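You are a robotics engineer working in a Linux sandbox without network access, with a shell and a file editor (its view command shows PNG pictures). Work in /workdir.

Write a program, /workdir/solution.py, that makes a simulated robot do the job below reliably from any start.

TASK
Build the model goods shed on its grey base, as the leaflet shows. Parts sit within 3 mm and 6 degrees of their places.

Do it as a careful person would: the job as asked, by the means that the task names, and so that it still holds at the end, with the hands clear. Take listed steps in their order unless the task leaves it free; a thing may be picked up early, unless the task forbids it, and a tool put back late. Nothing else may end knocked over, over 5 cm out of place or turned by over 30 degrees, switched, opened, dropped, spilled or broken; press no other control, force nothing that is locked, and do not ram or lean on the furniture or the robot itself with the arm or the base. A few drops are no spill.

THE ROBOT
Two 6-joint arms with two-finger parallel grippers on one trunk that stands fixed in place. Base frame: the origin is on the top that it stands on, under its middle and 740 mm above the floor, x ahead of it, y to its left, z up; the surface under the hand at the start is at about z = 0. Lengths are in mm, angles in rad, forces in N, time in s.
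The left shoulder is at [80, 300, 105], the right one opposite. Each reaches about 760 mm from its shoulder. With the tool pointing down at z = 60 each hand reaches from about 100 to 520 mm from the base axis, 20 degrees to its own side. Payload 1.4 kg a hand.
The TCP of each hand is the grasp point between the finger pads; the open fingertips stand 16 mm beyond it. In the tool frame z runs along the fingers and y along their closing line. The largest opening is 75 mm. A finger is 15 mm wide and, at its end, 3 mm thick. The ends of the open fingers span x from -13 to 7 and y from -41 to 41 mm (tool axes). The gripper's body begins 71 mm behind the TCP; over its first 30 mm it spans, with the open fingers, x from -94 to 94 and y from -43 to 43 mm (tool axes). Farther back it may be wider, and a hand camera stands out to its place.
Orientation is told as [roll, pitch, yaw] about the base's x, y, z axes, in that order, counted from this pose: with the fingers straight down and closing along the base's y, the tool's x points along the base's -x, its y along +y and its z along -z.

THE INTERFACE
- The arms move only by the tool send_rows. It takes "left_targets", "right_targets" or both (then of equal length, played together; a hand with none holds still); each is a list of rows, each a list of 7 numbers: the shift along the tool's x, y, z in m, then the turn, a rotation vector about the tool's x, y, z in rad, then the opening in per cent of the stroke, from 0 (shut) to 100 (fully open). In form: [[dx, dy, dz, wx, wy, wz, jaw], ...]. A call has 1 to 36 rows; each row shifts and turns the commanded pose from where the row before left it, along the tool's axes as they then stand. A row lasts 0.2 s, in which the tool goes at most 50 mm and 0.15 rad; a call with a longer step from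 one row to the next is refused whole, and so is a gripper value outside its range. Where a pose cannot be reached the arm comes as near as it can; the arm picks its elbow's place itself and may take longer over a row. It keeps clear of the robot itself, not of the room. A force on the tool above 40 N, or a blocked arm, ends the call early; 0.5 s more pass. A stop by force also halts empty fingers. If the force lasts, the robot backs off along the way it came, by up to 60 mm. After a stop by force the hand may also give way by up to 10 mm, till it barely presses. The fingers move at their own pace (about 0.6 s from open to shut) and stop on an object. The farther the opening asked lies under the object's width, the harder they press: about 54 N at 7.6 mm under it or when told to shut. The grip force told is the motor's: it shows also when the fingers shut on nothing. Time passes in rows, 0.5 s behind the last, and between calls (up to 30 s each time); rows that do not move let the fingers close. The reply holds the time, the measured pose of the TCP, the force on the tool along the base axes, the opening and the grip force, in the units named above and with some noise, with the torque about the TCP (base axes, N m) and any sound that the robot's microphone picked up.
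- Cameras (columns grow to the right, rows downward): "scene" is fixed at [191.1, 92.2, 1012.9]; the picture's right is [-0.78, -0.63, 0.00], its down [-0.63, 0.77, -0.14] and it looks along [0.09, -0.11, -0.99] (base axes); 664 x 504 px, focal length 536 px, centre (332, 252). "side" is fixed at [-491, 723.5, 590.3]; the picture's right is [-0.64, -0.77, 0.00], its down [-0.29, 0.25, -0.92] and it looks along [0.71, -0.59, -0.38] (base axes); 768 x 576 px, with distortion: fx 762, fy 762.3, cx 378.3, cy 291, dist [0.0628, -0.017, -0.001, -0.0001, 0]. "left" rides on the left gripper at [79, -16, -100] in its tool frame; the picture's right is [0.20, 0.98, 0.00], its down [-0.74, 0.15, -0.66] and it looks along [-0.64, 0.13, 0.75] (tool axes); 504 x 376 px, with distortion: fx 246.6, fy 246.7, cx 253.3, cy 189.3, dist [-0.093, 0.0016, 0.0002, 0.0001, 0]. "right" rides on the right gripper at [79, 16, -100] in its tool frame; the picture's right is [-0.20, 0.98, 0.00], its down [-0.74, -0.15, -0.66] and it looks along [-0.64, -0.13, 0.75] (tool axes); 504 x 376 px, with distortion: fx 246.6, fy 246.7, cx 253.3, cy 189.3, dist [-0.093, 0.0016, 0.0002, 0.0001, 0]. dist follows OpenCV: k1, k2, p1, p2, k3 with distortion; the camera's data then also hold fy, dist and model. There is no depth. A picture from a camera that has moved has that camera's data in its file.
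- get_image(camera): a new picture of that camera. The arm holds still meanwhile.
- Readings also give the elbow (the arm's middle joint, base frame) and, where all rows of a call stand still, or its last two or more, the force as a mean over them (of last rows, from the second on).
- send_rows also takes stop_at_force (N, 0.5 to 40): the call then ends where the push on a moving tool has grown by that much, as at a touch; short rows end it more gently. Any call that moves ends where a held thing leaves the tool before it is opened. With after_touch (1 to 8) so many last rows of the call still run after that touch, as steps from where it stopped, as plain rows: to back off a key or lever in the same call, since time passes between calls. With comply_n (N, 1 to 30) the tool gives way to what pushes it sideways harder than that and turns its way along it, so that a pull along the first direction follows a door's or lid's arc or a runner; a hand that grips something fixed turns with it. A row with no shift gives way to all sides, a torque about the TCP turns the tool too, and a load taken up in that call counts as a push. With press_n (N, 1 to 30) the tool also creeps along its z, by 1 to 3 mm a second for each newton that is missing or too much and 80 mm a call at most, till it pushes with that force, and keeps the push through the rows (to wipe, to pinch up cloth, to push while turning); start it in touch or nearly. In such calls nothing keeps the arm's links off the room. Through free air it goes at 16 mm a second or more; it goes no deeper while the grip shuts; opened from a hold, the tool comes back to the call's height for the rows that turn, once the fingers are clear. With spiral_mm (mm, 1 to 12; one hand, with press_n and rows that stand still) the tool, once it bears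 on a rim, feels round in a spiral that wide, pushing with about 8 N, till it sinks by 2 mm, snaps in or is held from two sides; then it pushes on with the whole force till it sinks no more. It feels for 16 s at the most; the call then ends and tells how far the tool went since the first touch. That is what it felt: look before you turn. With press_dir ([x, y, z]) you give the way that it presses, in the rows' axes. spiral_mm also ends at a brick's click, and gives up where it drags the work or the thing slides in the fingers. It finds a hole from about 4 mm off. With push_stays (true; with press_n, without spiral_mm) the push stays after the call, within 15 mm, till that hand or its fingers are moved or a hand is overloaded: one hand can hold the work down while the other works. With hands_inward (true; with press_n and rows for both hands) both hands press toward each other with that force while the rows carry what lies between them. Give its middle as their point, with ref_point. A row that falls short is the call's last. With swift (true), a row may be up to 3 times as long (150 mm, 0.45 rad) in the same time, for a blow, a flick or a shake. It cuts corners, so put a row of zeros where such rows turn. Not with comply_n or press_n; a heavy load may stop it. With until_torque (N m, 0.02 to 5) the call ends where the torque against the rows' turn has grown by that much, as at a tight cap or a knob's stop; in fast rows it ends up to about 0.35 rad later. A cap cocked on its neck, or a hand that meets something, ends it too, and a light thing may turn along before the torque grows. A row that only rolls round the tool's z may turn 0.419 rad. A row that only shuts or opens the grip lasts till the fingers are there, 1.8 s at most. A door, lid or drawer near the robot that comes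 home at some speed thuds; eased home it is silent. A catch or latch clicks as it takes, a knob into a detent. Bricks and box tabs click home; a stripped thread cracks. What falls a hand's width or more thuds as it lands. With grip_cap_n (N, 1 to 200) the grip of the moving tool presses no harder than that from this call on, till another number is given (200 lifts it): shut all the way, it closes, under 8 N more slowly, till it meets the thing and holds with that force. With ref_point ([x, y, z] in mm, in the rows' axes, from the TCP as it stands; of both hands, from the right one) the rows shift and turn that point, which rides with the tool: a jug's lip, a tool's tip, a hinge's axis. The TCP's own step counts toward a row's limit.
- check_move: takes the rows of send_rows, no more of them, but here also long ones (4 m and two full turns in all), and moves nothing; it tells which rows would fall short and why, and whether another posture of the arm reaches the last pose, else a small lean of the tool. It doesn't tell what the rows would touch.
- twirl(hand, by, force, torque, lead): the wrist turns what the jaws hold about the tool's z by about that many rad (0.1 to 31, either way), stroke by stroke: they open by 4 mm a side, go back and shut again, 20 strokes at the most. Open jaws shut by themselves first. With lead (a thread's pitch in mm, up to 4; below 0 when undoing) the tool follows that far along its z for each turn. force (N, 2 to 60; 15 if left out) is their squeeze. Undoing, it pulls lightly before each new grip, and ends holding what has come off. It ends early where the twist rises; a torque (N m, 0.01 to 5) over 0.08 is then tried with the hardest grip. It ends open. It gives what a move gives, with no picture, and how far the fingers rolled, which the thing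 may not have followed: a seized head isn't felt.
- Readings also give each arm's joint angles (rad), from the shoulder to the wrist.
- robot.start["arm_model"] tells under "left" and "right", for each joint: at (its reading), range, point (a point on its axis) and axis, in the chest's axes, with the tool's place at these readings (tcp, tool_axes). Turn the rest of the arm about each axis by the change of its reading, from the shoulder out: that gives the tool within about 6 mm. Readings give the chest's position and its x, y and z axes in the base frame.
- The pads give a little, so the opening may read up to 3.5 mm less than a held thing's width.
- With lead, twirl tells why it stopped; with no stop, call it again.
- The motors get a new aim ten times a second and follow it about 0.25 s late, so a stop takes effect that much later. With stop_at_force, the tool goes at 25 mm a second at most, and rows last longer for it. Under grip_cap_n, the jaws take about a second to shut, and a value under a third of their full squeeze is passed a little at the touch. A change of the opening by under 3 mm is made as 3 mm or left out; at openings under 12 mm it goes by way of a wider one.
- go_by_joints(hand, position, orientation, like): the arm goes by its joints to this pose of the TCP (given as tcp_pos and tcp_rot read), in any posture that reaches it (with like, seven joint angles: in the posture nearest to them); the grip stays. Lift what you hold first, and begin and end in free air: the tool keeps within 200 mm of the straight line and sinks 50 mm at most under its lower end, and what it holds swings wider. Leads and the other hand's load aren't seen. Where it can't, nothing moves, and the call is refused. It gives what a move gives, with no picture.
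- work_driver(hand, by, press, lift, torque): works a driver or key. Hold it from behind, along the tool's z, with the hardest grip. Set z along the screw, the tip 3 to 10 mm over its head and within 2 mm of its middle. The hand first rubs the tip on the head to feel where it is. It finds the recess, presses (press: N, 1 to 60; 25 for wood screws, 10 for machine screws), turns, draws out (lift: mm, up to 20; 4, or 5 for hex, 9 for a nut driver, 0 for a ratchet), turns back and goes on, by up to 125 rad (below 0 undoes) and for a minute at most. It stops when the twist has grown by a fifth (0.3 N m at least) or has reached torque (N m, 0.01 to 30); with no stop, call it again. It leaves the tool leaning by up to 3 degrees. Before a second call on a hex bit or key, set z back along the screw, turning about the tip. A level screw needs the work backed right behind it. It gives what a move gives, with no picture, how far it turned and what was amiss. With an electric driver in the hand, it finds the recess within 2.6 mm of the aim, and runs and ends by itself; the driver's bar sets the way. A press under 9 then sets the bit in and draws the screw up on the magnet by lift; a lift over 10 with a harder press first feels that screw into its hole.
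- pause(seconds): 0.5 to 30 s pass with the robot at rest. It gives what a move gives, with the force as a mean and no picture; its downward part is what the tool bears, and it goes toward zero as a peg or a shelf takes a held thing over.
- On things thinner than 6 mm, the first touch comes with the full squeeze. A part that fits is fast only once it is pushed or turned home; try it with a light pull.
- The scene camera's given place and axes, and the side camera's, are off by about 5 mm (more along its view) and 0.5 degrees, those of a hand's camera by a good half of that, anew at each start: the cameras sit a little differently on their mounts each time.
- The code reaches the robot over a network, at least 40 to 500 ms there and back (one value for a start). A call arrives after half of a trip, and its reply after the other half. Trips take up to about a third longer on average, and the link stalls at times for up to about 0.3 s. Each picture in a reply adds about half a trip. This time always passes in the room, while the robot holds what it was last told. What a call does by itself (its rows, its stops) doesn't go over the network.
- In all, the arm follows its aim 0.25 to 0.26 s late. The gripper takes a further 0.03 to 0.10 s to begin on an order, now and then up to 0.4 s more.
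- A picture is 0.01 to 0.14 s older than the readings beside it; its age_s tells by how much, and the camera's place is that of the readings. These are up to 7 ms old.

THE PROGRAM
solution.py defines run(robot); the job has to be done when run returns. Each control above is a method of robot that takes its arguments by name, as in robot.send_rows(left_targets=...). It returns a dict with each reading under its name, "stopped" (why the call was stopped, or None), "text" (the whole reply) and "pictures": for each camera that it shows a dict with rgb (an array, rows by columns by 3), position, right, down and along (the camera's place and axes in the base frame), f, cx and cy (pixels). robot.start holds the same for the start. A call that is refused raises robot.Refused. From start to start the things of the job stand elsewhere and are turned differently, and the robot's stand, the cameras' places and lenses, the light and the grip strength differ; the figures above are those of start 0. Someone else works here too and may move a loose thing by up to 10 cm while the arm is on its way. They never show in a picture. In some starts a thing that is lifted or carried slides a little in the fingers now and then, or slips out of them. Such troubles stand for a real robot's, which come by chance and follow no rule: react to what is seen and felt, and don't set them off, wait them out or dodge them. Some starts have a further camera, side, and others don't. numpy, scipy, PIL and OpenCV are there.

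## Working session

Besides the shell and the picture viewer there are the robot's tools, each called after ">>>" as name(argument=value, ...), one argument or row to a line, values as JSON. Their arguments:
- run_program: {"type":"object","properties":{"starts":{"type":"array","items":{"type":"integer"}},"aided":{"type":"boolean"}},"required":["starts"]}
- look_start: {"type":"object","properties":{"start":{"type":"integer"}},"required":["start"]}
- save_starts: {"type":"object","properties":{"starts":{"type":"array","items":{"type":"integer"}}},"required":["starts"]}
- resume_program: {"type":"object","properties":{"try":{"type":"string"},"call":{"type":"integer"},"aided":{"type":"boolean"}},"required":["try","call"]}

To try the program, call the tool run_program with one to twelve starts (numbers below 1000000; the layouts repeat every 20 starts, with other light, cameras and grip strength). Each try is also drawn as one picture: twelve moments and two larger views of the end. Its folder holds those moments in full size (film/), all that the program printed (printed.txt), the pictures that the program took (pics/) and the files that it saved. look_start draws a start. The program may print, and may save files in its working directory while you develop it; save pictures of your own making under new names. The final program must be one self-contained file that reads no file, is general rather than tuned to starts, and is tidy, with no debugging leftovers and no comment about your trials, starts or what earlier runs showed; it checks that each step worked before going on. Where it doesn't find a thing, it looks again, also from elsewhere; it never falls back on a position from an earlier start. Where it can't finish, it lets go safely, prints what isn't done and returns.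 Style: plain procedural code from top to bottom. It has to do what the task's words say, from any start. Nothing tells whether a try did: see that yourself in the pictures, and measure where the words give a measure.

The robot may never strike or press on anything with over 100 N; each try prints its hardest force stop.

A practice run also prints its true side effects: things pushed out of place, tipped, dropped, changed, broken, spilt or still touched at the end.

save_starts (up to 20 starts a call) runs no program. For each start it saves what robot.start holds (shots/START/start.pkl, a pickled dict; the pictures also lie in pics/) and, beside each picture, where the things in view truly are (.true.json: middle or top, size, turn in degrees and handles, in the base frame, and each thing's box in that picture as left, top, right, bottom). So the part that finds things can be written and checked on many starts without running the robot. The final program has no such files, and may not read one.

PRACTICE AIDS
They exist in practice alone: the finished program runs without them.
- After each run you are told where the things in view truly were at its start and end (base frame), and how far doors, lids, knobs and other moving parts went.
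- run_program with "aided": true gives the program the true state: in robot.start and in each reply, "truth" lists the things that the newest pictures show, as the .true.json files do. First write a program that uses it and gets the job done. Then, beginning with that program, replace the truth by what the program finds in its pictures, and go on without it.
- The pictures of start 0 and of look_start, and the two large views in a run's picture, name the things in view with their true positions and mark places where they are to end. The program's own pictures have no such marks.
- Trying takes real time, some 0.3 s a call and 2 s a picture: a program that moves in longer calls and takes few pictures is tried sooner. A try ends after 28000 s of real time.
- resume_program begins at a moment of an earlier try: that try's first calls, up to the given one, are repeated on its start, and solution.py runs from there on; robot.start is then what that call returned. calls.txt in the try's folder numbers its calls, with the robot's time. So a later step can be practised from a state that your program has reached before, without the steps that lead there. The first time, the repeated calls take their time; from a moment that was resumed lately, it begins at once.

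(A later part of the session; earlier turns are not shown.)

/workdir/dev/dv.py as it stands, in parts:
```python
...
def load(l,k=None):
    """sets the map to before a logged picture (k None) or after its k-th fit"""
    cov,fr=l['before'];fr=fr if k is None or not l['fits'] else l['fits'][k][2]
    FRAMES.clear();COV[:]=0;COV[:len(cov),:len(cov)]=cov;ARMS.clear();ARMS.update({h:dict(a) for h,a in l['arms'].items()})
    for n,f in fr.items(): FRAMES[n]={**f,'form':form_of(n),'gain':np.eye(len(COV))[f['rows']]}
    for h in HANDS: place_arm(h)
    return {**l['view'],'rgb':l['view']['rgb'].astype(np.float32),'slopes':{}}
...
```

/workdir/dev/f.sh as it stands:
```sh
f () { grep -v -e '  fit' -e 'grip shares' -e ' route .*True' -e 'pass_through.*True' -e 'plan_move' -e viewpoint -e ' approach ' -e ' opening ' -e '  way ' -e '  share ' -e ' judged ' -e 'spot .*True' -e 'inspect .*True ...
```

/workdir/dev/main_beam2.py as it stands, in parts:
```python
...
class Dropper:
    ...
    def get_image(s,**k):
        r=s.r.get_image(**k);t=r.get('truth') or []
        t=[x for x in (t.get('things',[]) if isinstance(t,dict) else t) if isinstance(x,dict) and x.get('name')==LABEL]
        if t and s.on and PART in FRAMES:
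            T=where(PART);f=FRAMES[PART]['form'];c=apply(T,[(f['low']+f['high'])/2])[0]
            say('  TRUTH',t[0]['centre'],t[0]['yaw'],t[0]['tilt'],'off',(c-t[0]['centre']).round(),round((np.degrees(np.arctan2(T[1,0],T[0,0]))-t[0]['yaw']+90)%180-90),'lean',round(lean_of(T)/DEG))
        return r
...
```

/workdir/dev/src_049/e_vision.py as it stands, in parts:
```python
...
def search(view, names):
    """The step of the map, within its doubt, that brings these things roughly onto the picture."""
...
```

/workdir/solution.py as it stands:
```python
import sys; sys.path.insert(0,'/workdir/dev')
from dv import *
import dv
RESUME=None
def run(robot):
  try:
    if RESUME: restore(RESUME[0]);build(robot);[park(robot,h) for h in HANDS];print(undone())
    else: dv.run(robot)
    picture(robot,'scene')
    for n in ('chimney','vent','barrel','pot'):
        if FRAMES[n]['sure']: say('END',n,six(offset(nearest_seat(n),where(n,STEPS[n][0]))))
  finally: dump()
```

```bash
cd /workdir/dev; . ./f.sh; f ../runs/050_start6008 640 1065 170 | grep -v -e carry -e 'take ' | head -70; grep -e 'fit 1\(09\|1[0-5]\) ' ../runs/050_start6008/say.txt | grep 'post 4' | sed "s/'//g" | cut -c1-420
```

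```text
[640] seen True [ 3.18 0.71 66.3 -0.46 -6.33 -0.05] 70.2 [0.49 0.23 0.39] grip [-0.37 0.04 0.11 0.15 -0.04 -0.03]
[648] lowered, by readings [ 1.43 -1.32 46.91 -0.08 -0.67 0.23] 47.3 [0. 0.] -1 missed [0.58 0.54]
[651] seen True [ 1.49 -1.6 46.52 -0.18 -0.61 0.26] 46.9 [0.51 0.21 0.39] grip [-0.3 0.05 0.07 0.15 -0.05 -0.08]
[658] lowered, by readings [ 0.28 -1.15 6.92 0.03 1.31 0.16] 7.7 [0. 0.] -1 missed [0.58 0.54]
[660] seen True [ 1.65 -0.47 8.3 0.19 1.4 -0.05] 9.2 [0.52 0.18 0.39] grip [-0.25 0.05 0.03 0.13 -0.05 -0.11]
[665] lowered, by readings [ 2.96 1.02 7.3 0.38 1.07 -0.34] 8.0 [0. 0.] -1 missed [0.58 0.54]
[667] seen True [ 1.75 -0.1 7.62 0.36 1.03 -0.06] 8.3 [0.54 0.17 0.39] grip [-0.2 0.05 -0.02 0.13 -0.08 -0.13]
[667] TAPS partition 1
[667] insert left partition base -> True 52.0s
[676] seated? partition True [-0.84 -0.37 0.54 0.05 0.05 0.15] [0.92 0.3 1.17 0.22 0.53 0.21]
[676] build_step partition -> True 94.0s
[677] CHECKPOINT 7 clock 644.1
[677] seated? gable 1 True [ 41.65 187.92 -13.67 -0.03 0.06 83.5 ] [0.21 0.33 0.22 0.18 0.13 0.16]
[678] STEP gable 1 left 0.98 tilt 10 lean 0 [ 0. 0. 54.] 5.5 1.0 base [-78. 0. 18.] 0
[696] grip [ 0. -0. -1.08 -0. 0.17 0. ] [0.77 0.15 0.67 0.3 0.27 0.4 ]
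[712] seen True [ 0.55 0.97 93.36 0.3 -5.9 0.44] 97.0 [0.56 0.26 0.35] grip [-0.02 0. -1.03 -0.02 0.11 0.01]
[718] seen True [ 1.51 -0.79 68.66 0.32 -5.96 0.04] 72.4 [0.36 0.2 0.35] grip [-0.26 0.01 -0.96 -0.02 -0.1 0.07]
[726] lowered, by readings [-0.86 -0.48 49.86 0.06 -0.22 -0.06] 50.0 [0. 0.] -1 missed [-0.06 0.04]
[728] seen True [-0.98 -0.06 50.35 -0.05 -0.28 -0.16] 50.5 [0.43 0.19 0.36] grip [-0.2 0.01 -0.95 -0.02 -0.17 0.07]
[734] lowered, by readings [-0.98 0.34 0.27 -0.1 -0.22 -0.62] 0.4 [0. 0.] -1 missed [-0.06 0.04]
[737] seen True [-0.51 0.02 0.42 -0.11 -0.28 -0.55] 0.6 [0.48 0.19 0.33] grip [-0.2 0.01 -0.99 -0.02 -0.19 0.08]
[737] TAPS gable 1 1
[737] insert left gable 1 base -> True 35.8s
[747] seated? gable 1 True [-0.62 -0.6 0.55 -0.41 -0.22 -0.65] [0.88 0.54 0.59 0.39 0.47 0.25]
[747] build_step gable 1 -> True 70.0s
[747] NOTE recheck post 1 False [-0.16 0.18 0.54 -0.1 0. 0.21]
[753] locate post 1 -> True 5.6s
[753] seated? post 1 True [ 0.14 0.01 0.54 -0.1 0.01 0.52] [0.16 0.28 0.11 0.08 0.08 0.68]
[753] build_step post 1 -> True 5.6s
[754] CHECKPOINT 8 clock 720.9
[754] seated? gable 2 True [110.13 316.22 -13.6 -0. 0.02 83.47] [0.19 0.25 0.2 0.11 0.11 0.13]
[754] STEP gable 2 left 0.31 tilt -30 lean 0 [-8. 0. 66.] 5.5 0.97 base [58. 0. 18.] 0
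[767] grip [ 1.41 0. 0.62 -0. -0.11 -0. ] [0.78 0.15 0.71 0.3 0.27 0.4 ]
[788] seen True [ 3.52 -12.99 74.71 -0.42 -6.29 0.08] 78.6 [0.44 0.36 0.44] grip [ 1.19 -0. 0.29 0.09 -0.06 -0.03]
[794] seen True [ 1.3 -0.43 69.53 -0.13 -6.24 0.32] 73.4 [0.5 0.35 0.46] grip [ 1.18 -0. 0.21 0.09 -0.04 -0.04]
[805] lowered, by readings [ 0.25 -0.58 45.79 -0.18 -0.28 0.12] 46.0 [0. 0.] -1 missed [ 0.18 -0.11]
[807] seen True [ 0.56 -0.56 45.1 -0.32 -0.26 0.1 ] 45.3 [0.54 0.34 0.47] grip [ 1.2 -0.01 0.2 0.09 -0.03 -0.03]
[816] lowered, by readings [ 0.33 0.46 -0.33 0.31 0.24 -0.1 ] -0.2 [0. 0.] -1 missed [ 0.18 -0.11]
[818] seen True [-0.28 -0.23 0.34 0.35 0.29 0.02] 0.5 [0.52 0.33 0.44] grip [ 1.23 -0.01 0.18 0.1 -0.01 -0.04]
[818] TAPS gable 2 1
[818] insert left gable 2 base -> True 46.5s
[828] seated? gable 2 True [-0.42 0.61 0.63 0.53 0.17 0.12] [0.69 0.47 0.81 0.36 0.48 0.28]
[828] build_step gable 2 -> True 73.9s
[829] CHECKPOINT 9 clock 784.5
[829] seated? plain True [124.67 -60.2 -13.67 -0.05 0.02 -6.37] [0.22 0.22 0.15 0.13 0.11 0.14]
[830] STEP plain left 0.59 tilt 20 lean 0 [ 2.74 -0. 60.52] 5.5 0.75 base [-44. 40. 18.] 0
[844] grip [-0.82 -0.01 1.52 0. 0.13 0. ] [0.8 0.15 0.64 0.3 0.26 0.4 ]
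[855] seen True [-1.17 -1.87 93.31 -0.25 5.88 0.17] 96.3 [0.59 0.21 0.46] grip [-1.09 0.01 1.52 0.06 0.1 0.17]
[861] seen True [-0.84 0.03 67.53 -0.1 5.74 0.02] 70.5 [0.45 0.17 0.48] grip [-1.15 0.02 1.55 0.04 0.08 0.19]
[869] lowered, by readings [ 0.21 -0.91 48.32 -0.01 0.18 -0.11] 48.4 [0. 0.] 1 missed [0.06 0.13]
[872] seen True [ 0.43 -0.77 48.6 -0.03 0.21 0.12] 48.7 [0.51 0.16 0.51] grip [-1.13 0.02 1.57 0.04 0.06 0.18]
[879] lowered, by readings [-0.28 0.15 -0.35 -0.06 0.13 0.28] -0.3 [0. 0.] 1 missed [0.06 0.13]
[881] seen True [-0.23 -0.26 -0.07 -0.1 0.18 0.17] 0.0 [0.5 0.16 0.51] grip [-1.13 0.02 1.57 0.04 0.06 0.18]
[881] TAPS plain 1
[881] insert left plain base -> True 33.6s
[889] seated? plain True [-0.18 0. -0.37 0.13 0.18 0.71] [1.36 0.58 0.9 0.47 1.25 0.72]
[889] build_step plain -> True 60.1s
[890] CHECKPOINT 10 clock 839.2
[890] seated? window 1 True [202.93 30.8 -13.61 -0.07 0.04 -6.66] [0.5 0.63 0.13 0.14 0.1 0.3 ]
[891] STEP window 1 right 0.6 tilt 20 lean 0 [-2.74 0. 60.52] 5.5 0.75 base [24. 40. 18.] 0
[921] grip [-0.38 0. 0.01 0. 0.01 -0. ] [0.94 0.15 0.81 0.3 0.28 0.4 ]
[921] rise cut 96 7 11 9.7
[934] seen True [ 0.56 0.77 93.48 0.39 -5.81 0.12] 96.5 [0.5 0.28 0.57] grip [-0.96 0.02 0.11 0. -0.05 0.02]
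[939] seen True [ 0.88 -0.13 69.55 0.15 -5.98 0.09] 72.6 [0.47 0.22 0.57] grip [-0.94 0.01 0.18 0.01 -0.08 0.04]
[948] lowered, by readings [ 1.18 -0.15 49.67 0.22 -0.58 -0.11] 50.0 [0. 0.] -1 missed [-0.03 0.15]
[950] seen True [ 0.87 -0.11 49.8 0.4 -0.67 0.08] 50.2 [0.52 0.21 0.56] grip [-0.91 0.02 0.36 0.05 -0.12 0.03]
[958] lowered, by readings [ 1.61 0.78 0.49 0.25 -0.24 -0.27] 0.6 [0. 0.] -1 missed [-0.03 0.15]
[960] seen True [ 1.38 -0.04 0.46 0.14 -0.18 -0.34] 0.6 [0.52 0.21 0.55] grip [-0.91 0.02 0.36 0.05 -0.12 0.03]
[960] TAPS window 1 1
[960] insert right window 1 base -> True 35.5s
[1064]   fit 109 {post rack: (148, 0.97), post 2: (2, 1.0), post 3: (54, 0.93), post 4: (66, 0.92), post 5: (31, 1.0), post 6: (44, 0.82), door: (22, 0.86), window 1: (27, 1.0), plain: (67, 0.93), partition: (119, 0.4), gable 2: (42, 0.79), base: (68, 0.99), roof: (156, 0.69), barrel: (58, 0.97)} 1.0s
[1075]   fit 110 {post rack: (169, 0.92), post 2: (2, 1.0), post 3: (50, 0.74), post 4: (72, 0.81), post 5: (31, 0.39), post 6: (41, 0.83), door: (22, 0.82), window 1: (28, 1.0), plain: (90, 0.88), partition: (120, 0.32), gable 2: (67, 0.28), base: (87, 0.79), roof: (131, 0.66), barrel: (57, 0.98)} 0.5s
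[1085]   fit 111 {post rack: (135, 0.99), post 3: (55, 0.42), post 4: (80, 0.47), post 5: (25, 0.48), post 6: (19, 0.05), door: (26, 0.46), window 1: (11, 0.73), plain: (104, 0.91), partition: (125, 0.16), gable 1: (7, 0.0), gable 2: (50, 0.28), base: (94, 0.57), roof: (10, 0.8), barrel: (54, 0.96)} 0.9s
[1086]   fit 111 {post rack: (137, 0.98), post 3: (51, 0.53), post 4: (76, 0.61), post 5: (25, 0.48), post 6: (16, 0.0), door: (29, 0.83), window 1: (9, 0.78), plain: (104, 0.71), gable 1: (8, 0.0), gable 2: (63, 0.22), base: (94, 0.83), roof: (10, 0.9), barrel: (53, 1.0)} 0.8s
[1095]   fit 112 {post rack: (143, 0.97), post 3: (48, 0.44), post 4: (78, 0.46), post 5: (26, 0.73), post 6: (14, 0.0), door: (36, 0.72), window 1: (15, 0.6), plain: (92, 0.66), gable 1: (16, 0.0), gable 2: (42, 0.19), base: (99, 0.88), roof: (1, 0.0), barrel: (61, 0.98)} 0.4s
[1095]   fit 112 {post rack: (145, 0.97), post 3: (47, 0.43), post 4: (79, 0.51), post 5: (26, 0.81), post 6: (15, 0.0), door: (39, 0.69), window 1: (13, 0.62), plain: (91, 0.67), gable 1: (17, 0.06), base: (97, 0.87), roof: (2, 0.0), barrel: (60, 0.98)} 0.4s
[1104]   fit 113 {post rack: (172, 0.97), post 3: (55, 0.58), post 4: (77, 0.42), post 5: (35, 0.66), post 6: (18, 0.0), door: (27, 0.78), window 1: (8, 0.88), plain: (115, 0.65), gable 1: (23, 0.0), base: (88, 0.88), roof: (28, 0.82), barrel: (49, 0.98)} 1.2s
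[1110]   fit 114 {post rack: (114, 0.96), wall rack: (2, 1.0), post 1: (14, 0.5), post 2: (48, 0.75), post 3: (40, 0.82), post 4: (54, 0.78), post 5: (35, 0.77), post 6: (27, 0.19), door: (61, 0.85), window 1: (27, 0.81), window 2: (54, 0.65), plain: (40, 0.95), gable 1: (84, 0.12), base: (127, 0.87), roof: (150, 0.81), chimney: (97, 0.98), barrel: (49, 0.96)} 0.7s
[1110]   fit 114 {post rack: (116, 0.97), wall rack: (2, 1.0), post 1: (12, 0.42), post 2: (49, 0.76), post 3: (40, 0.8), post 4: (54, 0.81), post 5: (34, 0.79), post 6: (26, 0.15), door: (60, 0.82), window 1: (28, 0.82), window 2: (53, 0.64), plain: (40, 0.97), base: (123, 0.87), roof: (151, 0.81), chimney: (96, 0.98), barrel: (49, 0.96)} 0.4s
[1124]   fit 115 {post rack: (195, 0.83), wall rack: (316, 0.83), post 1: (55, 0.27), post 2: (47, 0.83), post 3: (49, 0.2), post 4: (34, 0.62), post 5: (53, 0.42), post 6: (49, 0.12), door: (97, 0.34), window 1: (42, 0.79), window 2: (40, 0.05), plain: (45, 0.82), partition: (93, 0.54), base: (91, 0.86), roof: (179, 0.65), beam: (100, 0.92), chimney: (79, 0.91), vent: (33, 0.94)} 1.0s
[1125]   fit 115 {post rack: (193, 0.82), wall rack: (315, 0.83), post 1: (55, 0.29), post 2: (50, 0.82), post 3: (53, 0.23), post 4: (36, 0.64), post 5: (51, 0.37), door: (95, 0.35), window 1: (43, 0.81), plain: (46, 0.85), partition: (91, 0.49), base: (90, 0.86), roof: (184, 0.66), beam: (101, 0.92), chimney: (77, 0.91), vent: (33, 0.94)} 0.5s
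```

```bash
cd /workdir/dev; cat t88.py; O=1 OMP_NUM_THREADS=1 python t88.py 50 6008 1055 1126 9
```

```text
"""python t88.py RUN START t0 t1 [max] : plain hand pictures in a time span"""
import sys
from dv import *
n,st,t0,t1=int(sys.argv[1]),sys.argv[2],int(sys.argv[3]),int(sys.argv[4]);m=int(sys.argv[5]) if len(sys.argv)>5 else 6
P=pics(n,st,t0,t1);P=P if len(P)<=m else [P[k] for k in np.linspace(0,len(P)-1,m).astype(int)];print(P)
show(n,P,1,3,(0,504,0,376),names=None if os.environ.get('O') else [],st=st)
[108, 109, 110, 111, 112, 113, 114, 115]
```

View /workdir/v/a.png

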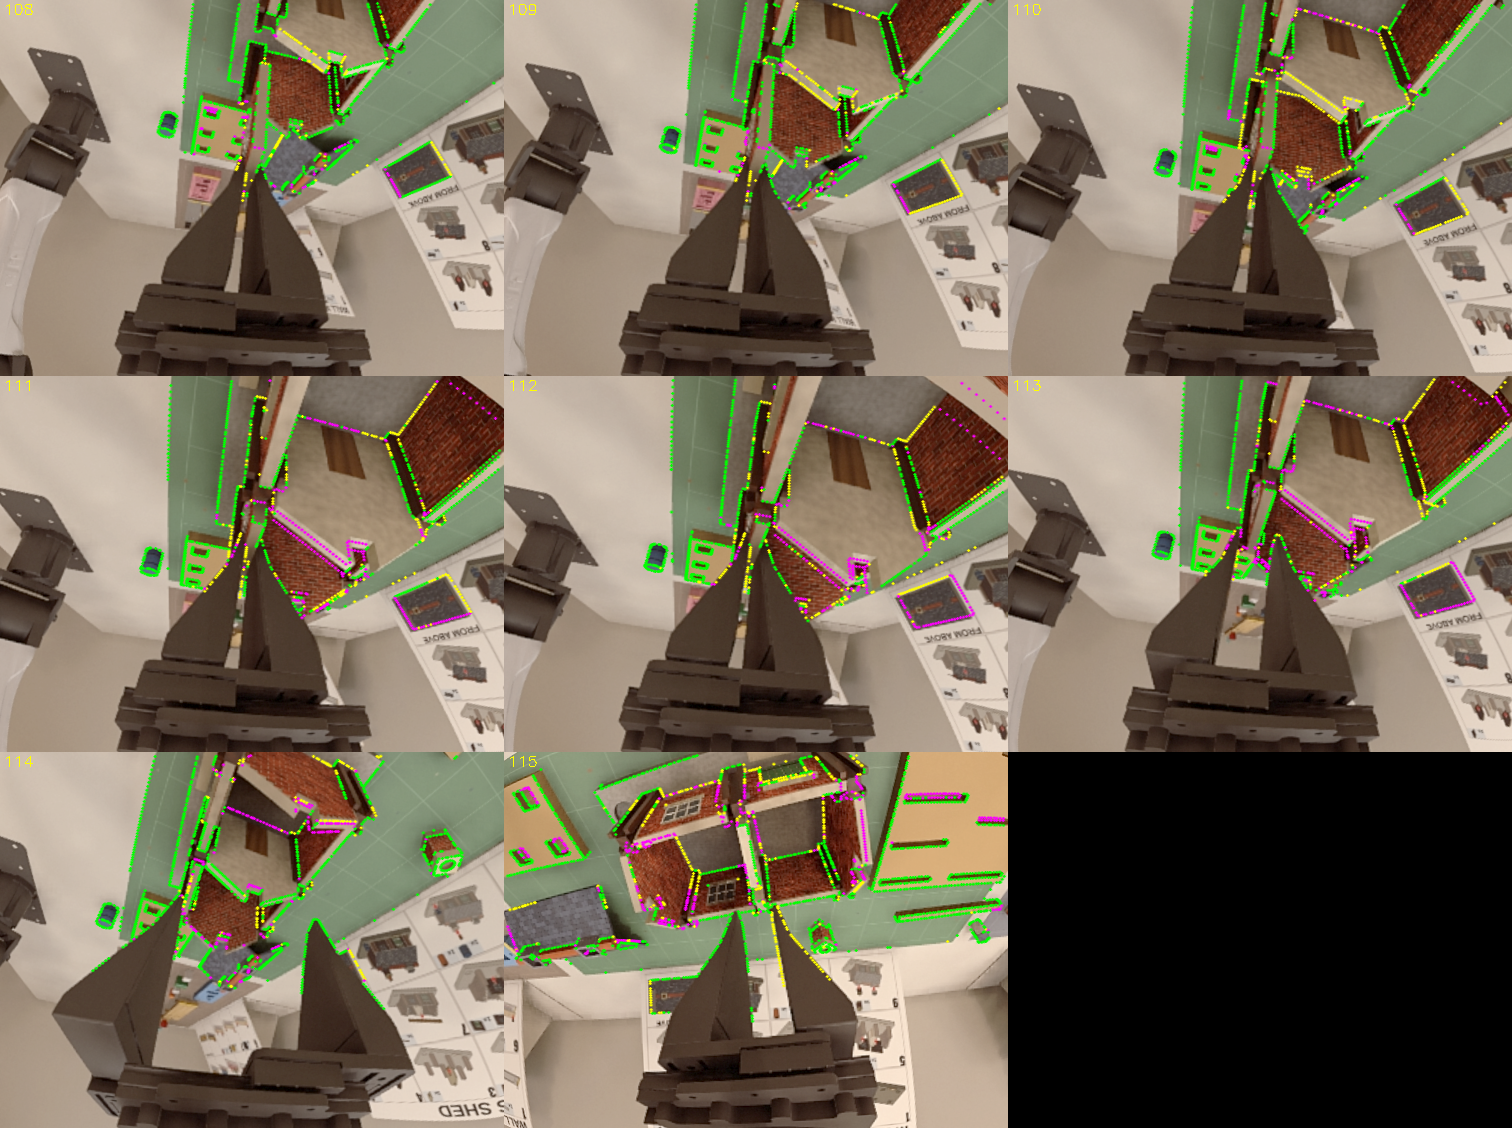

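```bash
cd /workdir/dev; . ./f.sh; f ../runs/050_start6008 960 1066 170 | grep -v -e carry -e 'take ' | head -40; grep -n -e get_image ../runs/050_start6008/calls.txt | sed -n '100,118p' | cut -c1-100; cat res.py; python -c "
import json;print(json.load(open('/workdir/shots/8/pics/000_scene.true.json'))['things'][8])"
```

```text
[960] seen True [ 1.38 -0.04 0.46 0.14 -0.18 -0.34] 0.6 [0.52 0.21 0.55] grip [-0.91 0.02 0.36 0.05 -0.12 0.03]
[960] TAPS window 1 1
[960] insert right window 1 base -> True 35.5s
[967] seated? window 1 True [ 1.63 0.05 -0.1 0.24 -0.46 0.16] [1.43 0.99 1.2 0.94 0.92 0.42]
[967] build_step window 1 -> True 76.9s
[968] CHECKPOINT 11 clock 918.7
[969] seated? door True [139.77 -2.79 -13.59 0.14 0.08 -6.42] [0.43 0.3 0.14 0.11 0.09 0.16]
[969] STEP door right 0.61 tilt 10 lean 0 [-9.39 0. 52.88] 11.4 0.89 base [-44. -40. 18.] 0
[984] grip [-0.65 0. -2.25 0. -0.18 -0. ] [0.82 0.15 0.65 0.3 0.25 0.4 ]
[984] rise cut 96 6 11 24.6
[994] seen True [-0.36 -2.89 94.05 -0.08 -5.88 0.06] 97.1 [0.57 0.31 0.49] grip [-0.53 0.05 -2.14 0.07 -0.17 0.06]
[999] seen True [ 1.52 -0.13 69.24 -0.07 -6.03 0.11] 72.3 [0.54 0.28 0.53] grip [-0.67 0.08 -2.01 0.16 -0.2 0.04]
[1006] lowered, by readings [-0.35 -0.12 48.62 0.11 -0.25 -0.1 ] 48.8 [0. 0.] -1 missed [0.02 0.47]
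[1008] seen True [-0.38 0.18 48.96 0.13 -0.2 -0.05] 49.1 [0.57 0.27 0.53] grip [-0.71 0.09 -1.91 0.21 -0.2 0.04]
[1014] lowered, by readings [-1.02 0.66 0.61 0.37 0.11 -0.23] 0.7 [0. 0.] -1 missed [0.02 0.47]
[1015] seen True [-0.78 0.78 0.67 0.24 0.03 -0.15] 0.7 [0.59 0.27 0.42] grip [-0.72 0.11 -1.72 0.23 -0.21 0.01]
[1015] TAPS door 1
[1015] insert right door base -> True 29.0s
[1024] seated? door True [-0.82 0.18 0.65 0.17 0.29 -0.58] [1.2 0.7 0.93 0.68 0.53 0.74]
[1024] build_step door -> True 55.3s
[1025] CHECKPOINT 12 clock 977.4
[1025] seated? window 2 True [197.87 -94.33 -13.69 0.09 0.02 -6.54] [0.28 0.26 0.13 0.14 0.09 0.14]
[1026] STEP window 2 left 0.63 tilt 20 lean 0 [ 2.74 -0. 60.52] 5.5 0.75 base [ 24. -40. 18.] 0
[1048] grip [ 1.41 -0.01 0.57 0. 0.45 -0. ] [0.73 0.15 0.61 0.3 0.25 0.4 ]
[1059] seen True [-1.38 -0.77 94.82 -0.18 5.83 0.28] 97.8 [0.59 0.26 0.47] grip [ 1.41 -0.01 0.62 0.05 0.41 0.02]
[1064] seen True [-0.95 1.64 68.41 0.24 5.96 0.03] 71.5 [0.56 0.22 0.48] grip [1.35 0. 0.72 0.04 0.35 0.03]
367:367 935.8 s get_image
374:374 952.0 s get_image
376:376 955.8 s get_image
379:379 963.3 s get_image
381:381 968.2 s get_image
385:385 975.0 s get_image
393:393 1003.3 s get_image
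395:395 1006.9 s get_image
397:397 1010.0 s get_image
404:404 1027.4 s get_image
406:406 1031.6 s get_image
409:409 1039.0 s get_image
411:411 1044.0 s get_image
413:413 1048.1 s get_image
417:417 1054.8 s get_image
420:420 1062.3 s get_image
427:427 1088.0 s get_image
429:429 1092.8 s get_image
436:436 1108.2 s get_image
"""python res.py RUN K [START]: sets solution.py to resume there and prints the call"""
import sys,glob,re
d=sorted(glob.glob(f'/workdir/runs/{int(sys.argv[1]):03d}_*'+(sys.argv[3] if len(sys.argv)>3 else '')))[0];k=sys.argv[2]
clock=re.findall(rf'CHECKPOINT {k} clock ([\d.]+)',open(d+'/say.txt').read())[-1]
calls=[l.split() for l in open(d+'/calls.txt') if 'pause' in l];c=min(calls,key=lambda l:abs(float(l[1])-float(clock)))
s=open('/workdir/solution.py').read();open('/workdir/solution.py','w').write(re.sub(r'RESUME=.*',f"RESUME=('{d}/ck_{k}.pkl',{k})",s,count=1));print(d,c,clock)
{'name': 'window panel', 'centre': [307.0, 127.0, 35.0], 'size': [59.0, 9.0, 61.0], 'yaw': -90.0, 'tilt': 0, 'foot_top_z': [4.0, 65.0], 'box': [208, 291, 251, 315]}
```

```bash
cd /workdir/dev; cat > main_truth.py <<'EOF'
import numpy as np
def run(robot):
    seen={}
    for cam in ('scene','left','right'):
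        for t in robot.get_image(camera=cam).get('truth',[]):
            seen[(t['name'],tuple(np.round(np.array(t['centre'])/20)))]=t
    b=[t for t in seen.values() if 'base' in t['name']][0];a=np.radians(b['yaw']);R=np.array([[np.cos(a),-np.sin(a)],[np.sin(a),np.cos(a)]])
    for t in seen.values():
        p=(np.array(t['centre'][:2])-b['centre'][:2])@R
        if abs(p).max()<100: print(t['name'][:14],p.round(1),t['centre'][2],'yaw',round((t['yaw']-b['yaw']+45)%90-45),'tilt',t.get('tilt'),t['foot_top_z'])
EOF
cp main_truth.py ../solution.py
```

```text
(no output)
```

>>> resume_program(
  try="050_start6008",
  call=406,
  aided=true,
)

```text
start 6008: the program ran to its end; ended at 1034 s after 3 calls; force stops 0; side effects: gs side2 is still touched; picture: runs/051_start6008/film.png
truly, at the start (base frame, mm): goods shed base middle [319.0, -52.0, 10.0], turned -84.0 degrees; grooved timber post middle [260.0, -227.0, 41.0], turned -90.0 degrees; grooved timber post middle [260.0, -275.0, 41.0], turned -90.0 degrees; grooved timber post middle [260.0, -323.0, 41.0], turned -90.0 degrees; grooved timber post middle [310.0, -227.0, 41.0], turned -90.0 degrees; grooved timber post middle [310.0, -275.0, 41.0], turned -90.0 degrees; grooved timber post middle [310.0, -323.0, 41.0], turned -90.0 degrees; door panel middle [261.0, 127.0, 35.0], turned -90.0 degrees; window panel middle [307.0, 127.0, 35.0], turned -90.0 degrees; window panel middle [353.0, 127.0, 35.0], turned -90.0 degrees; plain brick panel middle [399.0, 127.0, 35.0], turned -90.0 degrees; plastered partition middle [261.0, 217.0, 50.0], turned -90.0 degrees; brick gable middle [330.0, 217.0, 50.0], turned -90.0 degrees; brick gable middle [400.0, 217.0, 50.0], turned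 -90.0 degrees; ridge beam middle [464.0, 218.0, 8.0], turned -87.0 degrees; slate roof middle [431.0, -299.0, 26.0], turned -85.0 degrees
truly, at the end (base frame, mm): goods shed base middle [319.0, -52.0, 10.0], turned -84.0 degrees; grooved timber post middle [358.0, -37.0, 42.0], turned -174.0 degrees; grooved timber post middle [286.0, -114.0, 42.0], turned -84.0 degrees; grooved timber post middle [365.0, -105.0, 42.0], turned 6.0 degrees; grooved timber post middle [271.0, 21.0, 42.0], turned 6.0 degrees; grooved timber post middle [350.0, 30.0, 42.0], turned 96.0 degrees; grooved timber post middle [278.0, -47.0, 42.0], turned -173.0 degrees; door panel middle [274.0, -13.0, 49.0], turned -84.0 degrees; window panel middle [361.0, -71.0, 49.0], turned -84.0 degrees; window panel middle [280.0, -78.0, 117.0], turned -83.0 degrees; plain brick panel middle [354.0, -3.0, 49.0], turned -84.0 degrees; plastered partition middle [317.0, -42.0, 64.0], turned 7.0 degrees; brick gable middle [310.0, 26.0, 64.0], turned -174.0 degrees; brick gable middle [325.0, -110.0, 64.0], turned 6.0 degrees; ridge beam middle [464.0, 218.0, 8.0], turned -87.0 degrees; slate roof middle [431.0, -299.0, 26.0], turned -85.0 degrees
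goods shed bas [0. 0.] 10.0 yaw 0 tilt 0 [0.0, 20.0]
grooved timber [-10.8  40.4] 42.0 yaw 0 tilt 0 [5.0, 80.0]
grooved timber [ 58.2 -39.3] 42.0 yaw 0 tilt 0 [5.0, 80.0]
grooved timber [57.5 40.2] 42.0 yaw 0 tilt 0 [5.0, 80.0]
grooved timber [-77.6 -40.1] 42.0 yaw 0 tilt 0 [5.0, 80.0]
grooved timber [-78.3  39.4] 42.0 yaw 0 tilt 0 [5.0, 80.0]
grooved timber [ -9.3 -40.3] 42.0 yaw 1 tilt 0 [5.0, 80.0]
door panel [-43.5 -40.7] 49.0 yaw 0 tilt 0 [18.0, 79.0]
window panel [23.3 39.8] 49.0 yaw 0 tilt 0 [18.0, 79.0]
window panel [ 21.8 -41.5] 117.0 yaw 1 tilt 6 [83.0, 150.0]
plain brick pa [-45.1  39.9] 49.0 yaw 0 tilt 0 [18.0, 79.0]
plastered part [-10.2  -0.9] 64.0 yaw 1 tilt 0 [18.0, 110.0]
brick gable [-78.5  -0.8] 64.0 yaw 0 tilt 0 [18.0, 110.0]
brick gable [58.3 -0.1] 64.0 yaw 0 tilt 0 [18.0, 110.0]
```

>>> resume_program(
  try="050_start6008",
  call=409,
  aided=true,
)

```text
start 6008: the program ran to its end; ended at 1041 s after 3 calls; force stops 0; side effects: gs side2 is still touched; picture: runs/052_start6008/film.png
truly, at the start (base frame, mm): goods shed base middle [319.0, -52.0, 10.0], turned -84.0 degrees; grooved timber post middle [260.0, -227.0, 41.0], turned -90.0 degrees; grooved timber post middle [260.0, -275.0, 41.0], turned -90.0 degrees; grooved timber post middle [260.0, -323.0, 41.0], turned -90.0 degrees; grooved timber post middle [310.0, -227.0, 41.0], turned -90.0 degrees; grooved timber post middle [310.0, -275.0, 41.0], turned -90.0 degrees; grooved timber post middle [310.0, -323.0, 41.0], turned -90.0 degrees; door panel middle [261.0, 127.0, 35.0], turned -90.0 degrees; window panel middle [307.0, 127.0, 35.0], turned -90.0 degrees; window panel middle [353.0, 127.0, 35.0], turned -90.0 degrees; plain brick panel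 middle [399.0, 127.0, 35.0], turned -90.0 degrees; plastered partition middle [261.0, 217.0, 50.0], turned -90.0 degrees; brick gable middle [330.0, 217.0, 50.0], turned -90.0 degrees; brick gable middle [400.0, 217.0, 50.0], turned -90.0 degrees; ridge beam middle [464.0, 218.0, 8.0], turned -87.0 degrees; slate roof middle [431.0, -299.0, 26.0], turned -85.0 degrees
truly, at the end (base frame, mm): goods shed base middle [319.0, -52.0, 10.0], turned -84.0 degrees; grooved timber post middle [358.0, -37.0, 42.0], turned -174.0 degrees; grooved timber post middle [287.0, -114.0, 42.0], turned -84.0 degrees; grooved timber post middle [366.0, -105.0, 42.0], turned 6.0 degrees; grooved timber post middle [270.0, 22.0, 42.0], turned 6.0 degrees; grooved timber post middle [350.0, 31.0, 42.0], turned 96.0 degrees; grooved timber post middle [278.0, -45.0, 43.0], turned -173.0 degrees; door panel middle [274.0, -11.0, 49.0], turned -83.0 degrees; window panel middle [361.0, -71.0, 49.0], turned -84.0 degrees; window panel middle [284.0, -81.0, 99.0], turned -83.0 degrees; plain brick panel middle [354.0, -3.0, 49.0], turned -84.0 degrees; plastered partition middle [318.0, -40.0, 64.0], turned 6.0 degrees; brick gable middle [310.0, 27.0, 64.0], turned -174.0 degrees; brick gable middle [326.0, -110.0, 64.0], turned 7.0 degrees; ridge beam middle [464.0, 218.0, 8.0], turned -87.0 degrees; slate roof middle [431.0, -299.0, 26.0], turned -85.0 degrees
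goods shed bas [0. 0.] 10.0 yaw 0 tilt 0 [0.0, 20.0]
grooved timber [-10.8  40.4] 42.0 yaw 0 tilt 1 [5.0, 80.0]
grooved timber [ 58.3 -38.3] 42.0 yaw 0 tilt 1 [5.0, 80.0]
grooved timber [57.6 41.2] 42.0 yaw 0 tilt 0 [5.0, 80.0]
grooved timber [-78.7 -41. ] 42.0 yaw 0 tilt 2 [5.0, 80.0]
grooved timber [-79.3  39.5] 42.0 yaw 0 tilt 0 [5.0, 80.0]
grooved timber [-11.2 -40. ] 43.0 yaw 1 tilt 3 [5.0, 80.0]
door panel [-45.5 -40.5] 49.0 yaw 1 tilt 2 [18.0, 80.0]
window panel [23.3 39.8] 49.0 yaw 0 tilt 0 [18.0, 79.0]
window panel [ 25.2 -37.8] 99.0 yaw 1 tilt 0 [69.0, 130.0]
plain brick pa [-45.1  39.9] 49.0 yaw 0 tilt 0 [18.0, 79.0]
plastered part [-12.    0.3] 64.0 yaw 0 tilt 2 [18.0, 110.0]
brick gable [-79.5  -0.7] 64.0 yaw 0 tilt 1 [18.0, 110.0]
brick gable [58.4  0.9] 64.0 yaw 1 tilt 0 [18.0, 110.0]
```

>>> resume_program(
  try="050_start6008",
  call=420,
  aided=true,
)

```text
start 6008: the program ran to its end; ended at 1064 s after 3 calls; force stops 0; side effects: none; picture: runs/053_start6008/film.png
truly, at the start (base frame, mm): goods shed base middle [319.0, -52.0, 10.0], turned -84.0 degrees; grooved timber post middle [260.0, -227.0, 41.0], turned -90.0 degrees; grooved timber post middle [260.0, -275.0, 41.0], turned -90.0 degrees; grooved timber post middle [260.0, -323.0, 41.0], turned -90.0 degrees; grooved timber post middle [310.0, -227.0, 41.0], turned -90.0 degrees; grooved timber post middle [310.0, -275.0, 41.0], turned -90.0 degrees; grooved timber post middle [310.0, -323.0, 41.0], turned -90.0 degrees; door panel middle [261.0, 127.0, 35.0], turned -90.0 degrees; window panel middle [307.0, 127.0, 35.0], turned -90.0 degrees; window panel middle [353.0, 127.0, 35.0], turned -90.0 degrees; plain brick panel middle [399.0, 127.0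, 35.0], turned -90.0 degrees; plastered partition middle [261.0, 217.0, 50.0], turned -90.0 degrees; brick gable middle [330.0, 217.0, 50.0], turned -90.0 degrees; brick gable middle [400.0, 217.0, 50.0], turned -90.0 degrees; ridge beam middle [464.0, 218.0, 8.0], turned -87.0 degrees; slate roof middle [431.0, -299.0, 26.0], turned -85.0 degrees
truly, at the end (base frame, mm): goods shed base middle [319.0, -52.0, 10.0], turned -83.0 degrees; grooved timber post middle [358.0, -36.0, 43.0], turned -174.0 degrees; grooved timber post middle [287.0, -116.0, 43.0], turned -84.0 degrees; grooved timber post middle [366.0, -106.0, 43.0], turned 7.0 degrees; grooved timber post middle [270.0, 23.0, 43.0], turned 7.0 degrees; grooved timber post middle [350.0, 31.0, 42.0], turned 96.0 degrees; grooved timber post middle [278.0, -44.0, 43.0], turned -173.0 degrees; door panel middle [274.0, -10.0, 50.0], turned -83.0 degrees; window panel middle [361.0, -71.0, 49.0], turned -84.0 degrees; window panel middle [283.0, -80.0, 56.0], turned -84.0 degrees; plain brick panel middle [354.0, -2.0, 49.0], turned -84.0 degrees; plastered partition middle [318.0, -39.0, 64.0], turned 6.0 degrees; brick gable middle [310.0, 28.0, 64.0], turned -174.0 degrees; brick gable middle [327.0, -113.0, 64.0], turned 7.0 degrees; ridge beam middle [464.0, 218.0, 8.0], turned -87.0 degrees; slate roof middle [431.0, -299.0, 26.0], turned -85.0 degrees
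goods shed bas [0. 0.] 10.0 yaw 0 tilt 0 [0.0, 20.0]
grooved timber [-11.1  40.7] 43.0 yaw -1 tilt 2 [5.0, 80.0]
grooved timber [ 59.6 -39.6] 43.0 yaw -1 tilt 4 [5.0, 81.0]
grooved timber [59.3 40.1] 43.0 yaw 0 tilt 2 [5.0, 80.0]
grooved timber [-80.4 -39.5] 43.0 yaw 0 tilt 3 [5.0, 80.0]
grooved timber [-78.6  40.9] 42.0 yaw -1 tilt 2 [5.0, 80.0]
grooved timber [-12.9 -39.7] 43.0 yaw 0 tilt 4 [5.0, 81.0]
door panel [-47.2 -39.5] 50.0 yaw 0 tilt 3 [18.0, 82.0]
window panel [24.  39.4] 49.0 yaw -1 tilt 0 [18.0, 79.0]
window panel [ 23.4 -39.1] 56.0 yaw -1 tilt 4 [24.0, 89.0]
plain brick pa [-45.4  40.8] 49.0 yaw -1 tilt 1 [18.0, 80.0]
plastered part [-13.    0.6] 64.0 yaw -1 tilt 3 [18.0, 110.0]
brick gable [-80.5   0.8] 64.0 yaw -1 tilt 2 [18.0, 110.0]
brick gable [61.5  0.5] 64.0 yaw 0 tilt 3 [18.0, 110.0]
```

```bash
cd /workdir/dev; cat > t96.py <<'EOF'
import glob,re,sys,numpy as np
np.set_printoptions(precision=1,suppress=True,linewidth=200)
W=('partition','gable','plain','window','door')
rows=[];fin=[]
def vec(s): return np.array(s.split(),float)
for d in sorted(sum([glob.glob(f'/workdir/runs/{n}_*') for n in sys.argv[1:]],[])):
    name=None;seq=[];low=False
    for l in open(d+'/say.txt'):
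        m=re.match(r'\[(\d+)\] STEP (\w+(?: \d)?) (left|right) .* (base|wall rack|None) \[',l)
        if m: name=m[2] if m[2].startswith(W) and m[4]=='base' else None;seq=[];low=False;t=m[1]
        if not name: continue
        if 'lowered' in l: low=True;side=int(re.search(r'\] (-?\d) missed',l)[1])
        m=re.search(r'seen True \[([^]]*)\] (\S+)',l)
        if m and low: seq.append((vec(m[1]),float(m[2]),side));low=False
        m=re.search(r'seated\? (\w+(?: \d)?) (\w+) \[([^]]*)\] \[([^]]*)\]',l)
        if m and seq: rows.append((d[-13:],t,name,seq,vec(m[3]),vec(m[4])));name=None
print(len(rows))
def mid(seq): return [s for s in seq if 20<s[1]<58]
A=np.array([np.r_[mid(r[3])[-1][0]*(mid(r[3])[-1][2] or 1,1,1,1,1,1)] for r in rows if mid(r[3])])
print('mid x*side',np.percentile(A[:,0],[0,2,10,50,90,98,100]),'|y|',np.percentile(abs(A[:,1]),[50,90,98,100]),'yaw',np.percentile(abs(A[:,5]),[50,90,98,100]))
F=np.array([r[4] for r in rows]);print('final',*[np.percentile(abs(F[:,k]),[50,90,98,100]) for k in range(3)])
print('last stop',np.percentile([r[3][-1][1] for r in rows],[50,80,90,98,100]))
for r in rows:
    m=mid(r[3])
    if (m and (abs(m[-1][0][0])>2.2 or abs(m[-1][0][1])>1.5)) or abs(r[4][:3]).max()>2 or r[3][-1][1]>4: print(r[0],r[1],r[2],[(s[0][[0,1,5]],s[1],s[2]) for s in r[3]][-3:],'->',r[4][:3],r[5][:3])
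EOF
python t96.py 042 046 050 | sed 's/array//g; s/  */ /g' | cut -c1-230
```

```text
217
mid x*side [-4. -3.2 -1.4 0. 1. 1.9 3.1] |y| [0.5 1.4 2.3 2.9] yaw [0.2 0.4 0.5 0.8]
final [0.5 1.2 2.6 7.8] [0.4 1. 1.5 1.8] [ 0.4 0.8 7. 13.6]
last stop [ 0.4 0.8 1.5 7. 10.3]
042_start4001 629 gable 2 [(([ 0.8, 1.7, -0.4]), 49.6, 1), (([-0. , -0. , -0.1]), -0.0, 1)] -> [ 0.1 -0.3 0.2] [1.1 0.3 0.7]
042_start4001 860 window 2 [(([-2.5, 0.4, 0.3]), 50.3, 1), (([-0.5, 0. , 0.3]), -0.1, 1)] -> [-0.2 0.2 -0.3] [1.3 0.8 0.9]
042_start4006 515 partition [(([-0.8, 2.8, -0.1]), 49.7, 1), (([ 0.4, -0. , 0.1]), 0.4, 1)] -> [0.8 0. 0.7] [0.8 0.2 0.5]
042_start4008 882 window 2 [(([-3.1, -1.5, 0.8]), 50.0, 1), (([-6.7, -1. , 0.1]), 9.6, 1), (([-7.4, -1.2, 0.1]), 9.1, 1)] -> [-7.8 -1.6 4.5] [1.5 1. 1.5]
042_start4008 948 window 2 [(([0.4, 0.9, 0.2]), 48.5, -1), (([-0.2, 0.4, 0.1]), 5.7, -1), (([-0.2, 0.3, 0.1]), 5.8, -1)] -> [-1.3 0.2 1.1] [1.3 0.9 1.3]
042_start4011 717 plain [(([ 0.3, -0.8, 0.2]), 47.8, 1), (([ 0.4, -0.8, 0.1]), 7.2, 1), (([ 0.4, -0.8, 0.1]), 7.0, 1)] -> [ 0.5 -0.5 0.8] [1.6 0.5 1.1]
042_start4016 647 plain [(([2.3, 0.6, 0. ]), 47.3, 1), (([ 0.9, -0.4, 0. ]), 0.5, 1)] -> [ 0.9 -0.2 0.5] [1.6 0.6 1. ]
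046_start5003 746 gable 2 [(([-1.3, 0.7, 0.2]), 49.5, 1), (([-3.2, 1.1, -0.1]), 11.2, 1), (([-3.3, 1.2, 0. ]), 10.3, 1)] -> [-3.2 1.5 8.7] [1.1 0.5 0.6]
046_start5004 581 partition [(([-0. , 0.5, 0.4]), 47.8, 1), (([-1.7, 1. , 0.2]), 11.2, 1), (([-1.7, 1. , 0.2]), 9.5, 1)] -> [-1.9 1. 8.2] [1.4 0.3 0.7]
046_start5004 748 gable 2 [(([-1.5, 1. , 0. ]), 14.0, 1), (([-2.6, 0.5, 0.1]), -4.9, 1)] -> [-2.3 1. 13.6] [1.5 0.4 0.6]
046_start5007 606 partition [(([ 0.2, -2.2, 0.2]), 50.1, 1), (([-0.1, -0.3, -0.1]), 1.0, 1)] -> [ 0.3 -0.3 0.5] [1. 0.3 0.5]
046_start5007 675 gable 1 [(([-0.2, -2.9, -0. ]), 49.7, 1), (([-0.6, -0.4, 0.3]), 0.4, 1)] -> [-0.7 -0.5 0.4] [0.9 0.4 0.6]
046_start5007 734 gable 2 [(([0.9, 2.3, 0.3]), 49.4, -1), (([1. , 0.4, 0.1]), 0.2, -1)] -> [0.5 0.6 0.2] [1.3 0.3 0.5]
046_start5009 659 gable 2 [(([ 2.1, -1.4, -0.1]), 11.3, -1), (([ 1.5, -0.4, 0.1]), -5.9, -1)] -> [2.8 0.2 8.5] [0.5 1.1 3. ]
046_start5009 783 plain [(([-2.3, -0.7, -0.1]), 50.2, 1), (([-0.4, 0.3, -0.1]), -0.2, 1)] -> [-0.7 0. -0.7] [1.3 0.5 0.8]
046_start5009 836 window 1 [(([-3.2, -1.5, -0.2]), 50.1, 1), (([0.1, 0.4, 0.1]), 0.2, 1)] -> [0.5 0.3 0.1] [1.4 0.7 0.9]
046_start5009 940 window 2 [(([-4. , -0.7, 0.4]), 50.0, 1), (([ 1.1, 0.1, -0.3]), 0.9, 1)] -> [ 0.7 -0.2 0.3] [1.2 0.7 0.9]
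046_start5014 704 gable 1 [(([-0.9, 2.2, -0.1]), 49.5, 1), (([-1.9, 1. , -0.1]), 7.4, 1), (([-1.9, 1.1, 0.1]), 6.9, 1)] -> [-0.4 -0.1 0.6] [1.1 0.3 0.7]
046_start5014 766 gable 2 [(([-1.4, -2.1, 0.1]), 47.1, -1), (([ 1.2, -0.4, -0.1]), 0.8, -1)] -> [ 0.9 -0.3 0.3] [1.5 0.3 0.4]
046_start5019 1032 window 2 [(([-2.4, -1.3, 0.1]), 50.9, 1), (([-0.3, 0.5, -0.1]), 0.0, 1)] -> [ 0.1 0. -0.2] [1.4 0.5 0.9]
050_start6001 605 gable 1 [(([-1. , -0.5, 0.2]), 47.8, 1), (([-2.2, -1. , -0.2]), 7.3, 1), (([-2.1, -1.1, -0.2]), 6.9, 1)] -> [-3. -0.6 2.8] [1.5 0.6 0.8]
050_start6003 552 partition [(([-0.2, 2.2, -0.5]), 49.7, 1), (([-1.1, -0.4, 0.2]), 1.8, 1)] -> [ 0.8 -0.5 0.2] [1. 0.3 0.7]
050_start6004 507 partition [(([ 3.1, 2.7, -0.3]), 49.8, 1), (([ 0.1, 0.1, -0.1]), 0.6, 1)] -> [0.2 0.4 0.6] [0.8 0.3 0.5]
050_start6004 689 plain [(([-3.3, 1.7, -0.5]), 49.2, 1), (([-0.3, 0.5, 0.1]), 0.1, 1)] -> [ 0.4 -0.2 0.6] [0.9 0.6 0.8]
050_start6005 750 plain [(([-4. , -0.4, 0.3]), 21.7, 1), (([-0.4, 0.1, 0.2]), 15.5, 1), (([-0.4, 0. , 0. ]), -5.4, 1)] -> [-0.9 0.7 -0.3] [2.1 0.6 0.9]
050_start6007 646 gable 1 [(([-0.3, 2.7, 0.1]), 47.5, -1), (([-0.3, 0.6, -0.1]), 0.2, -1)] -> [-0.9 0.4 -0. ] [1.2 0.4 0.6]
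050_start6007 873 door [(([ 0.8, 1.5, -0.1]), 47.5, 1), (([ 0.3, 1.2, -0.2]), -0.5, 1)] -> [ 0.3 1.1 -0.7] [1.2 0.6 1. ]
050_start6008 583 partition [(([ 1.5, -1.6, 0.3]), 46.9, -1), (([ 1.6, -0.5, -0.1]), 9.2, -1), (([ 1.8, -0.1, -0.1]), 8.3, -1)] -> [-0.8 -0.4 0.5] [0.9 0.3 1.2]
050_start6008 1026 window 2 [(([-2.9, -1.6, 0.5]), 50.9, 1), (([-0.3, -1.3, -0.1]), 10.5, 1), (([-0.9, -1.1, -0. ]), 5.5, 1)] -> [-2.7 -1.4 2.5] [1.8 0.5 1.4]
050_start6009 497 partition [(([ 2.6, 2.3, -0.5]), 49.4, 1), (([ 0.1, -0.5, 0.1]), 0.7, 1)] -> [ 0.6 -0.2 0.7] [1.4 0.3 0.7]
050_start6009 627 gable 2 [(([ 0.8, -1.5, -0.1]), 10.1, -1), (([ 1.4, -1.5, -0.2]), -6.0, -1)] -> [ 1.6 -1.1 13.6] [1.2 0.5 2.6]
050_start6009 804 window 1 [(([-3.3, -0.6, -0.2]), 50.7, 1), (([-0.3, -0.4, -0.1]), 0.8, 1)] -> [ 0.5 -0.7 0.3] [1.4 0.8 0.9]
050_start6009 934 window 2 [(([-2.4, -0.3, 0.2]), 49.1, 1), (([ 0.1, 0.7, -0. ]), -0.1, 1)] -> [ 0.3 0.7 -0.1] [1.4 1. 0.9]
```

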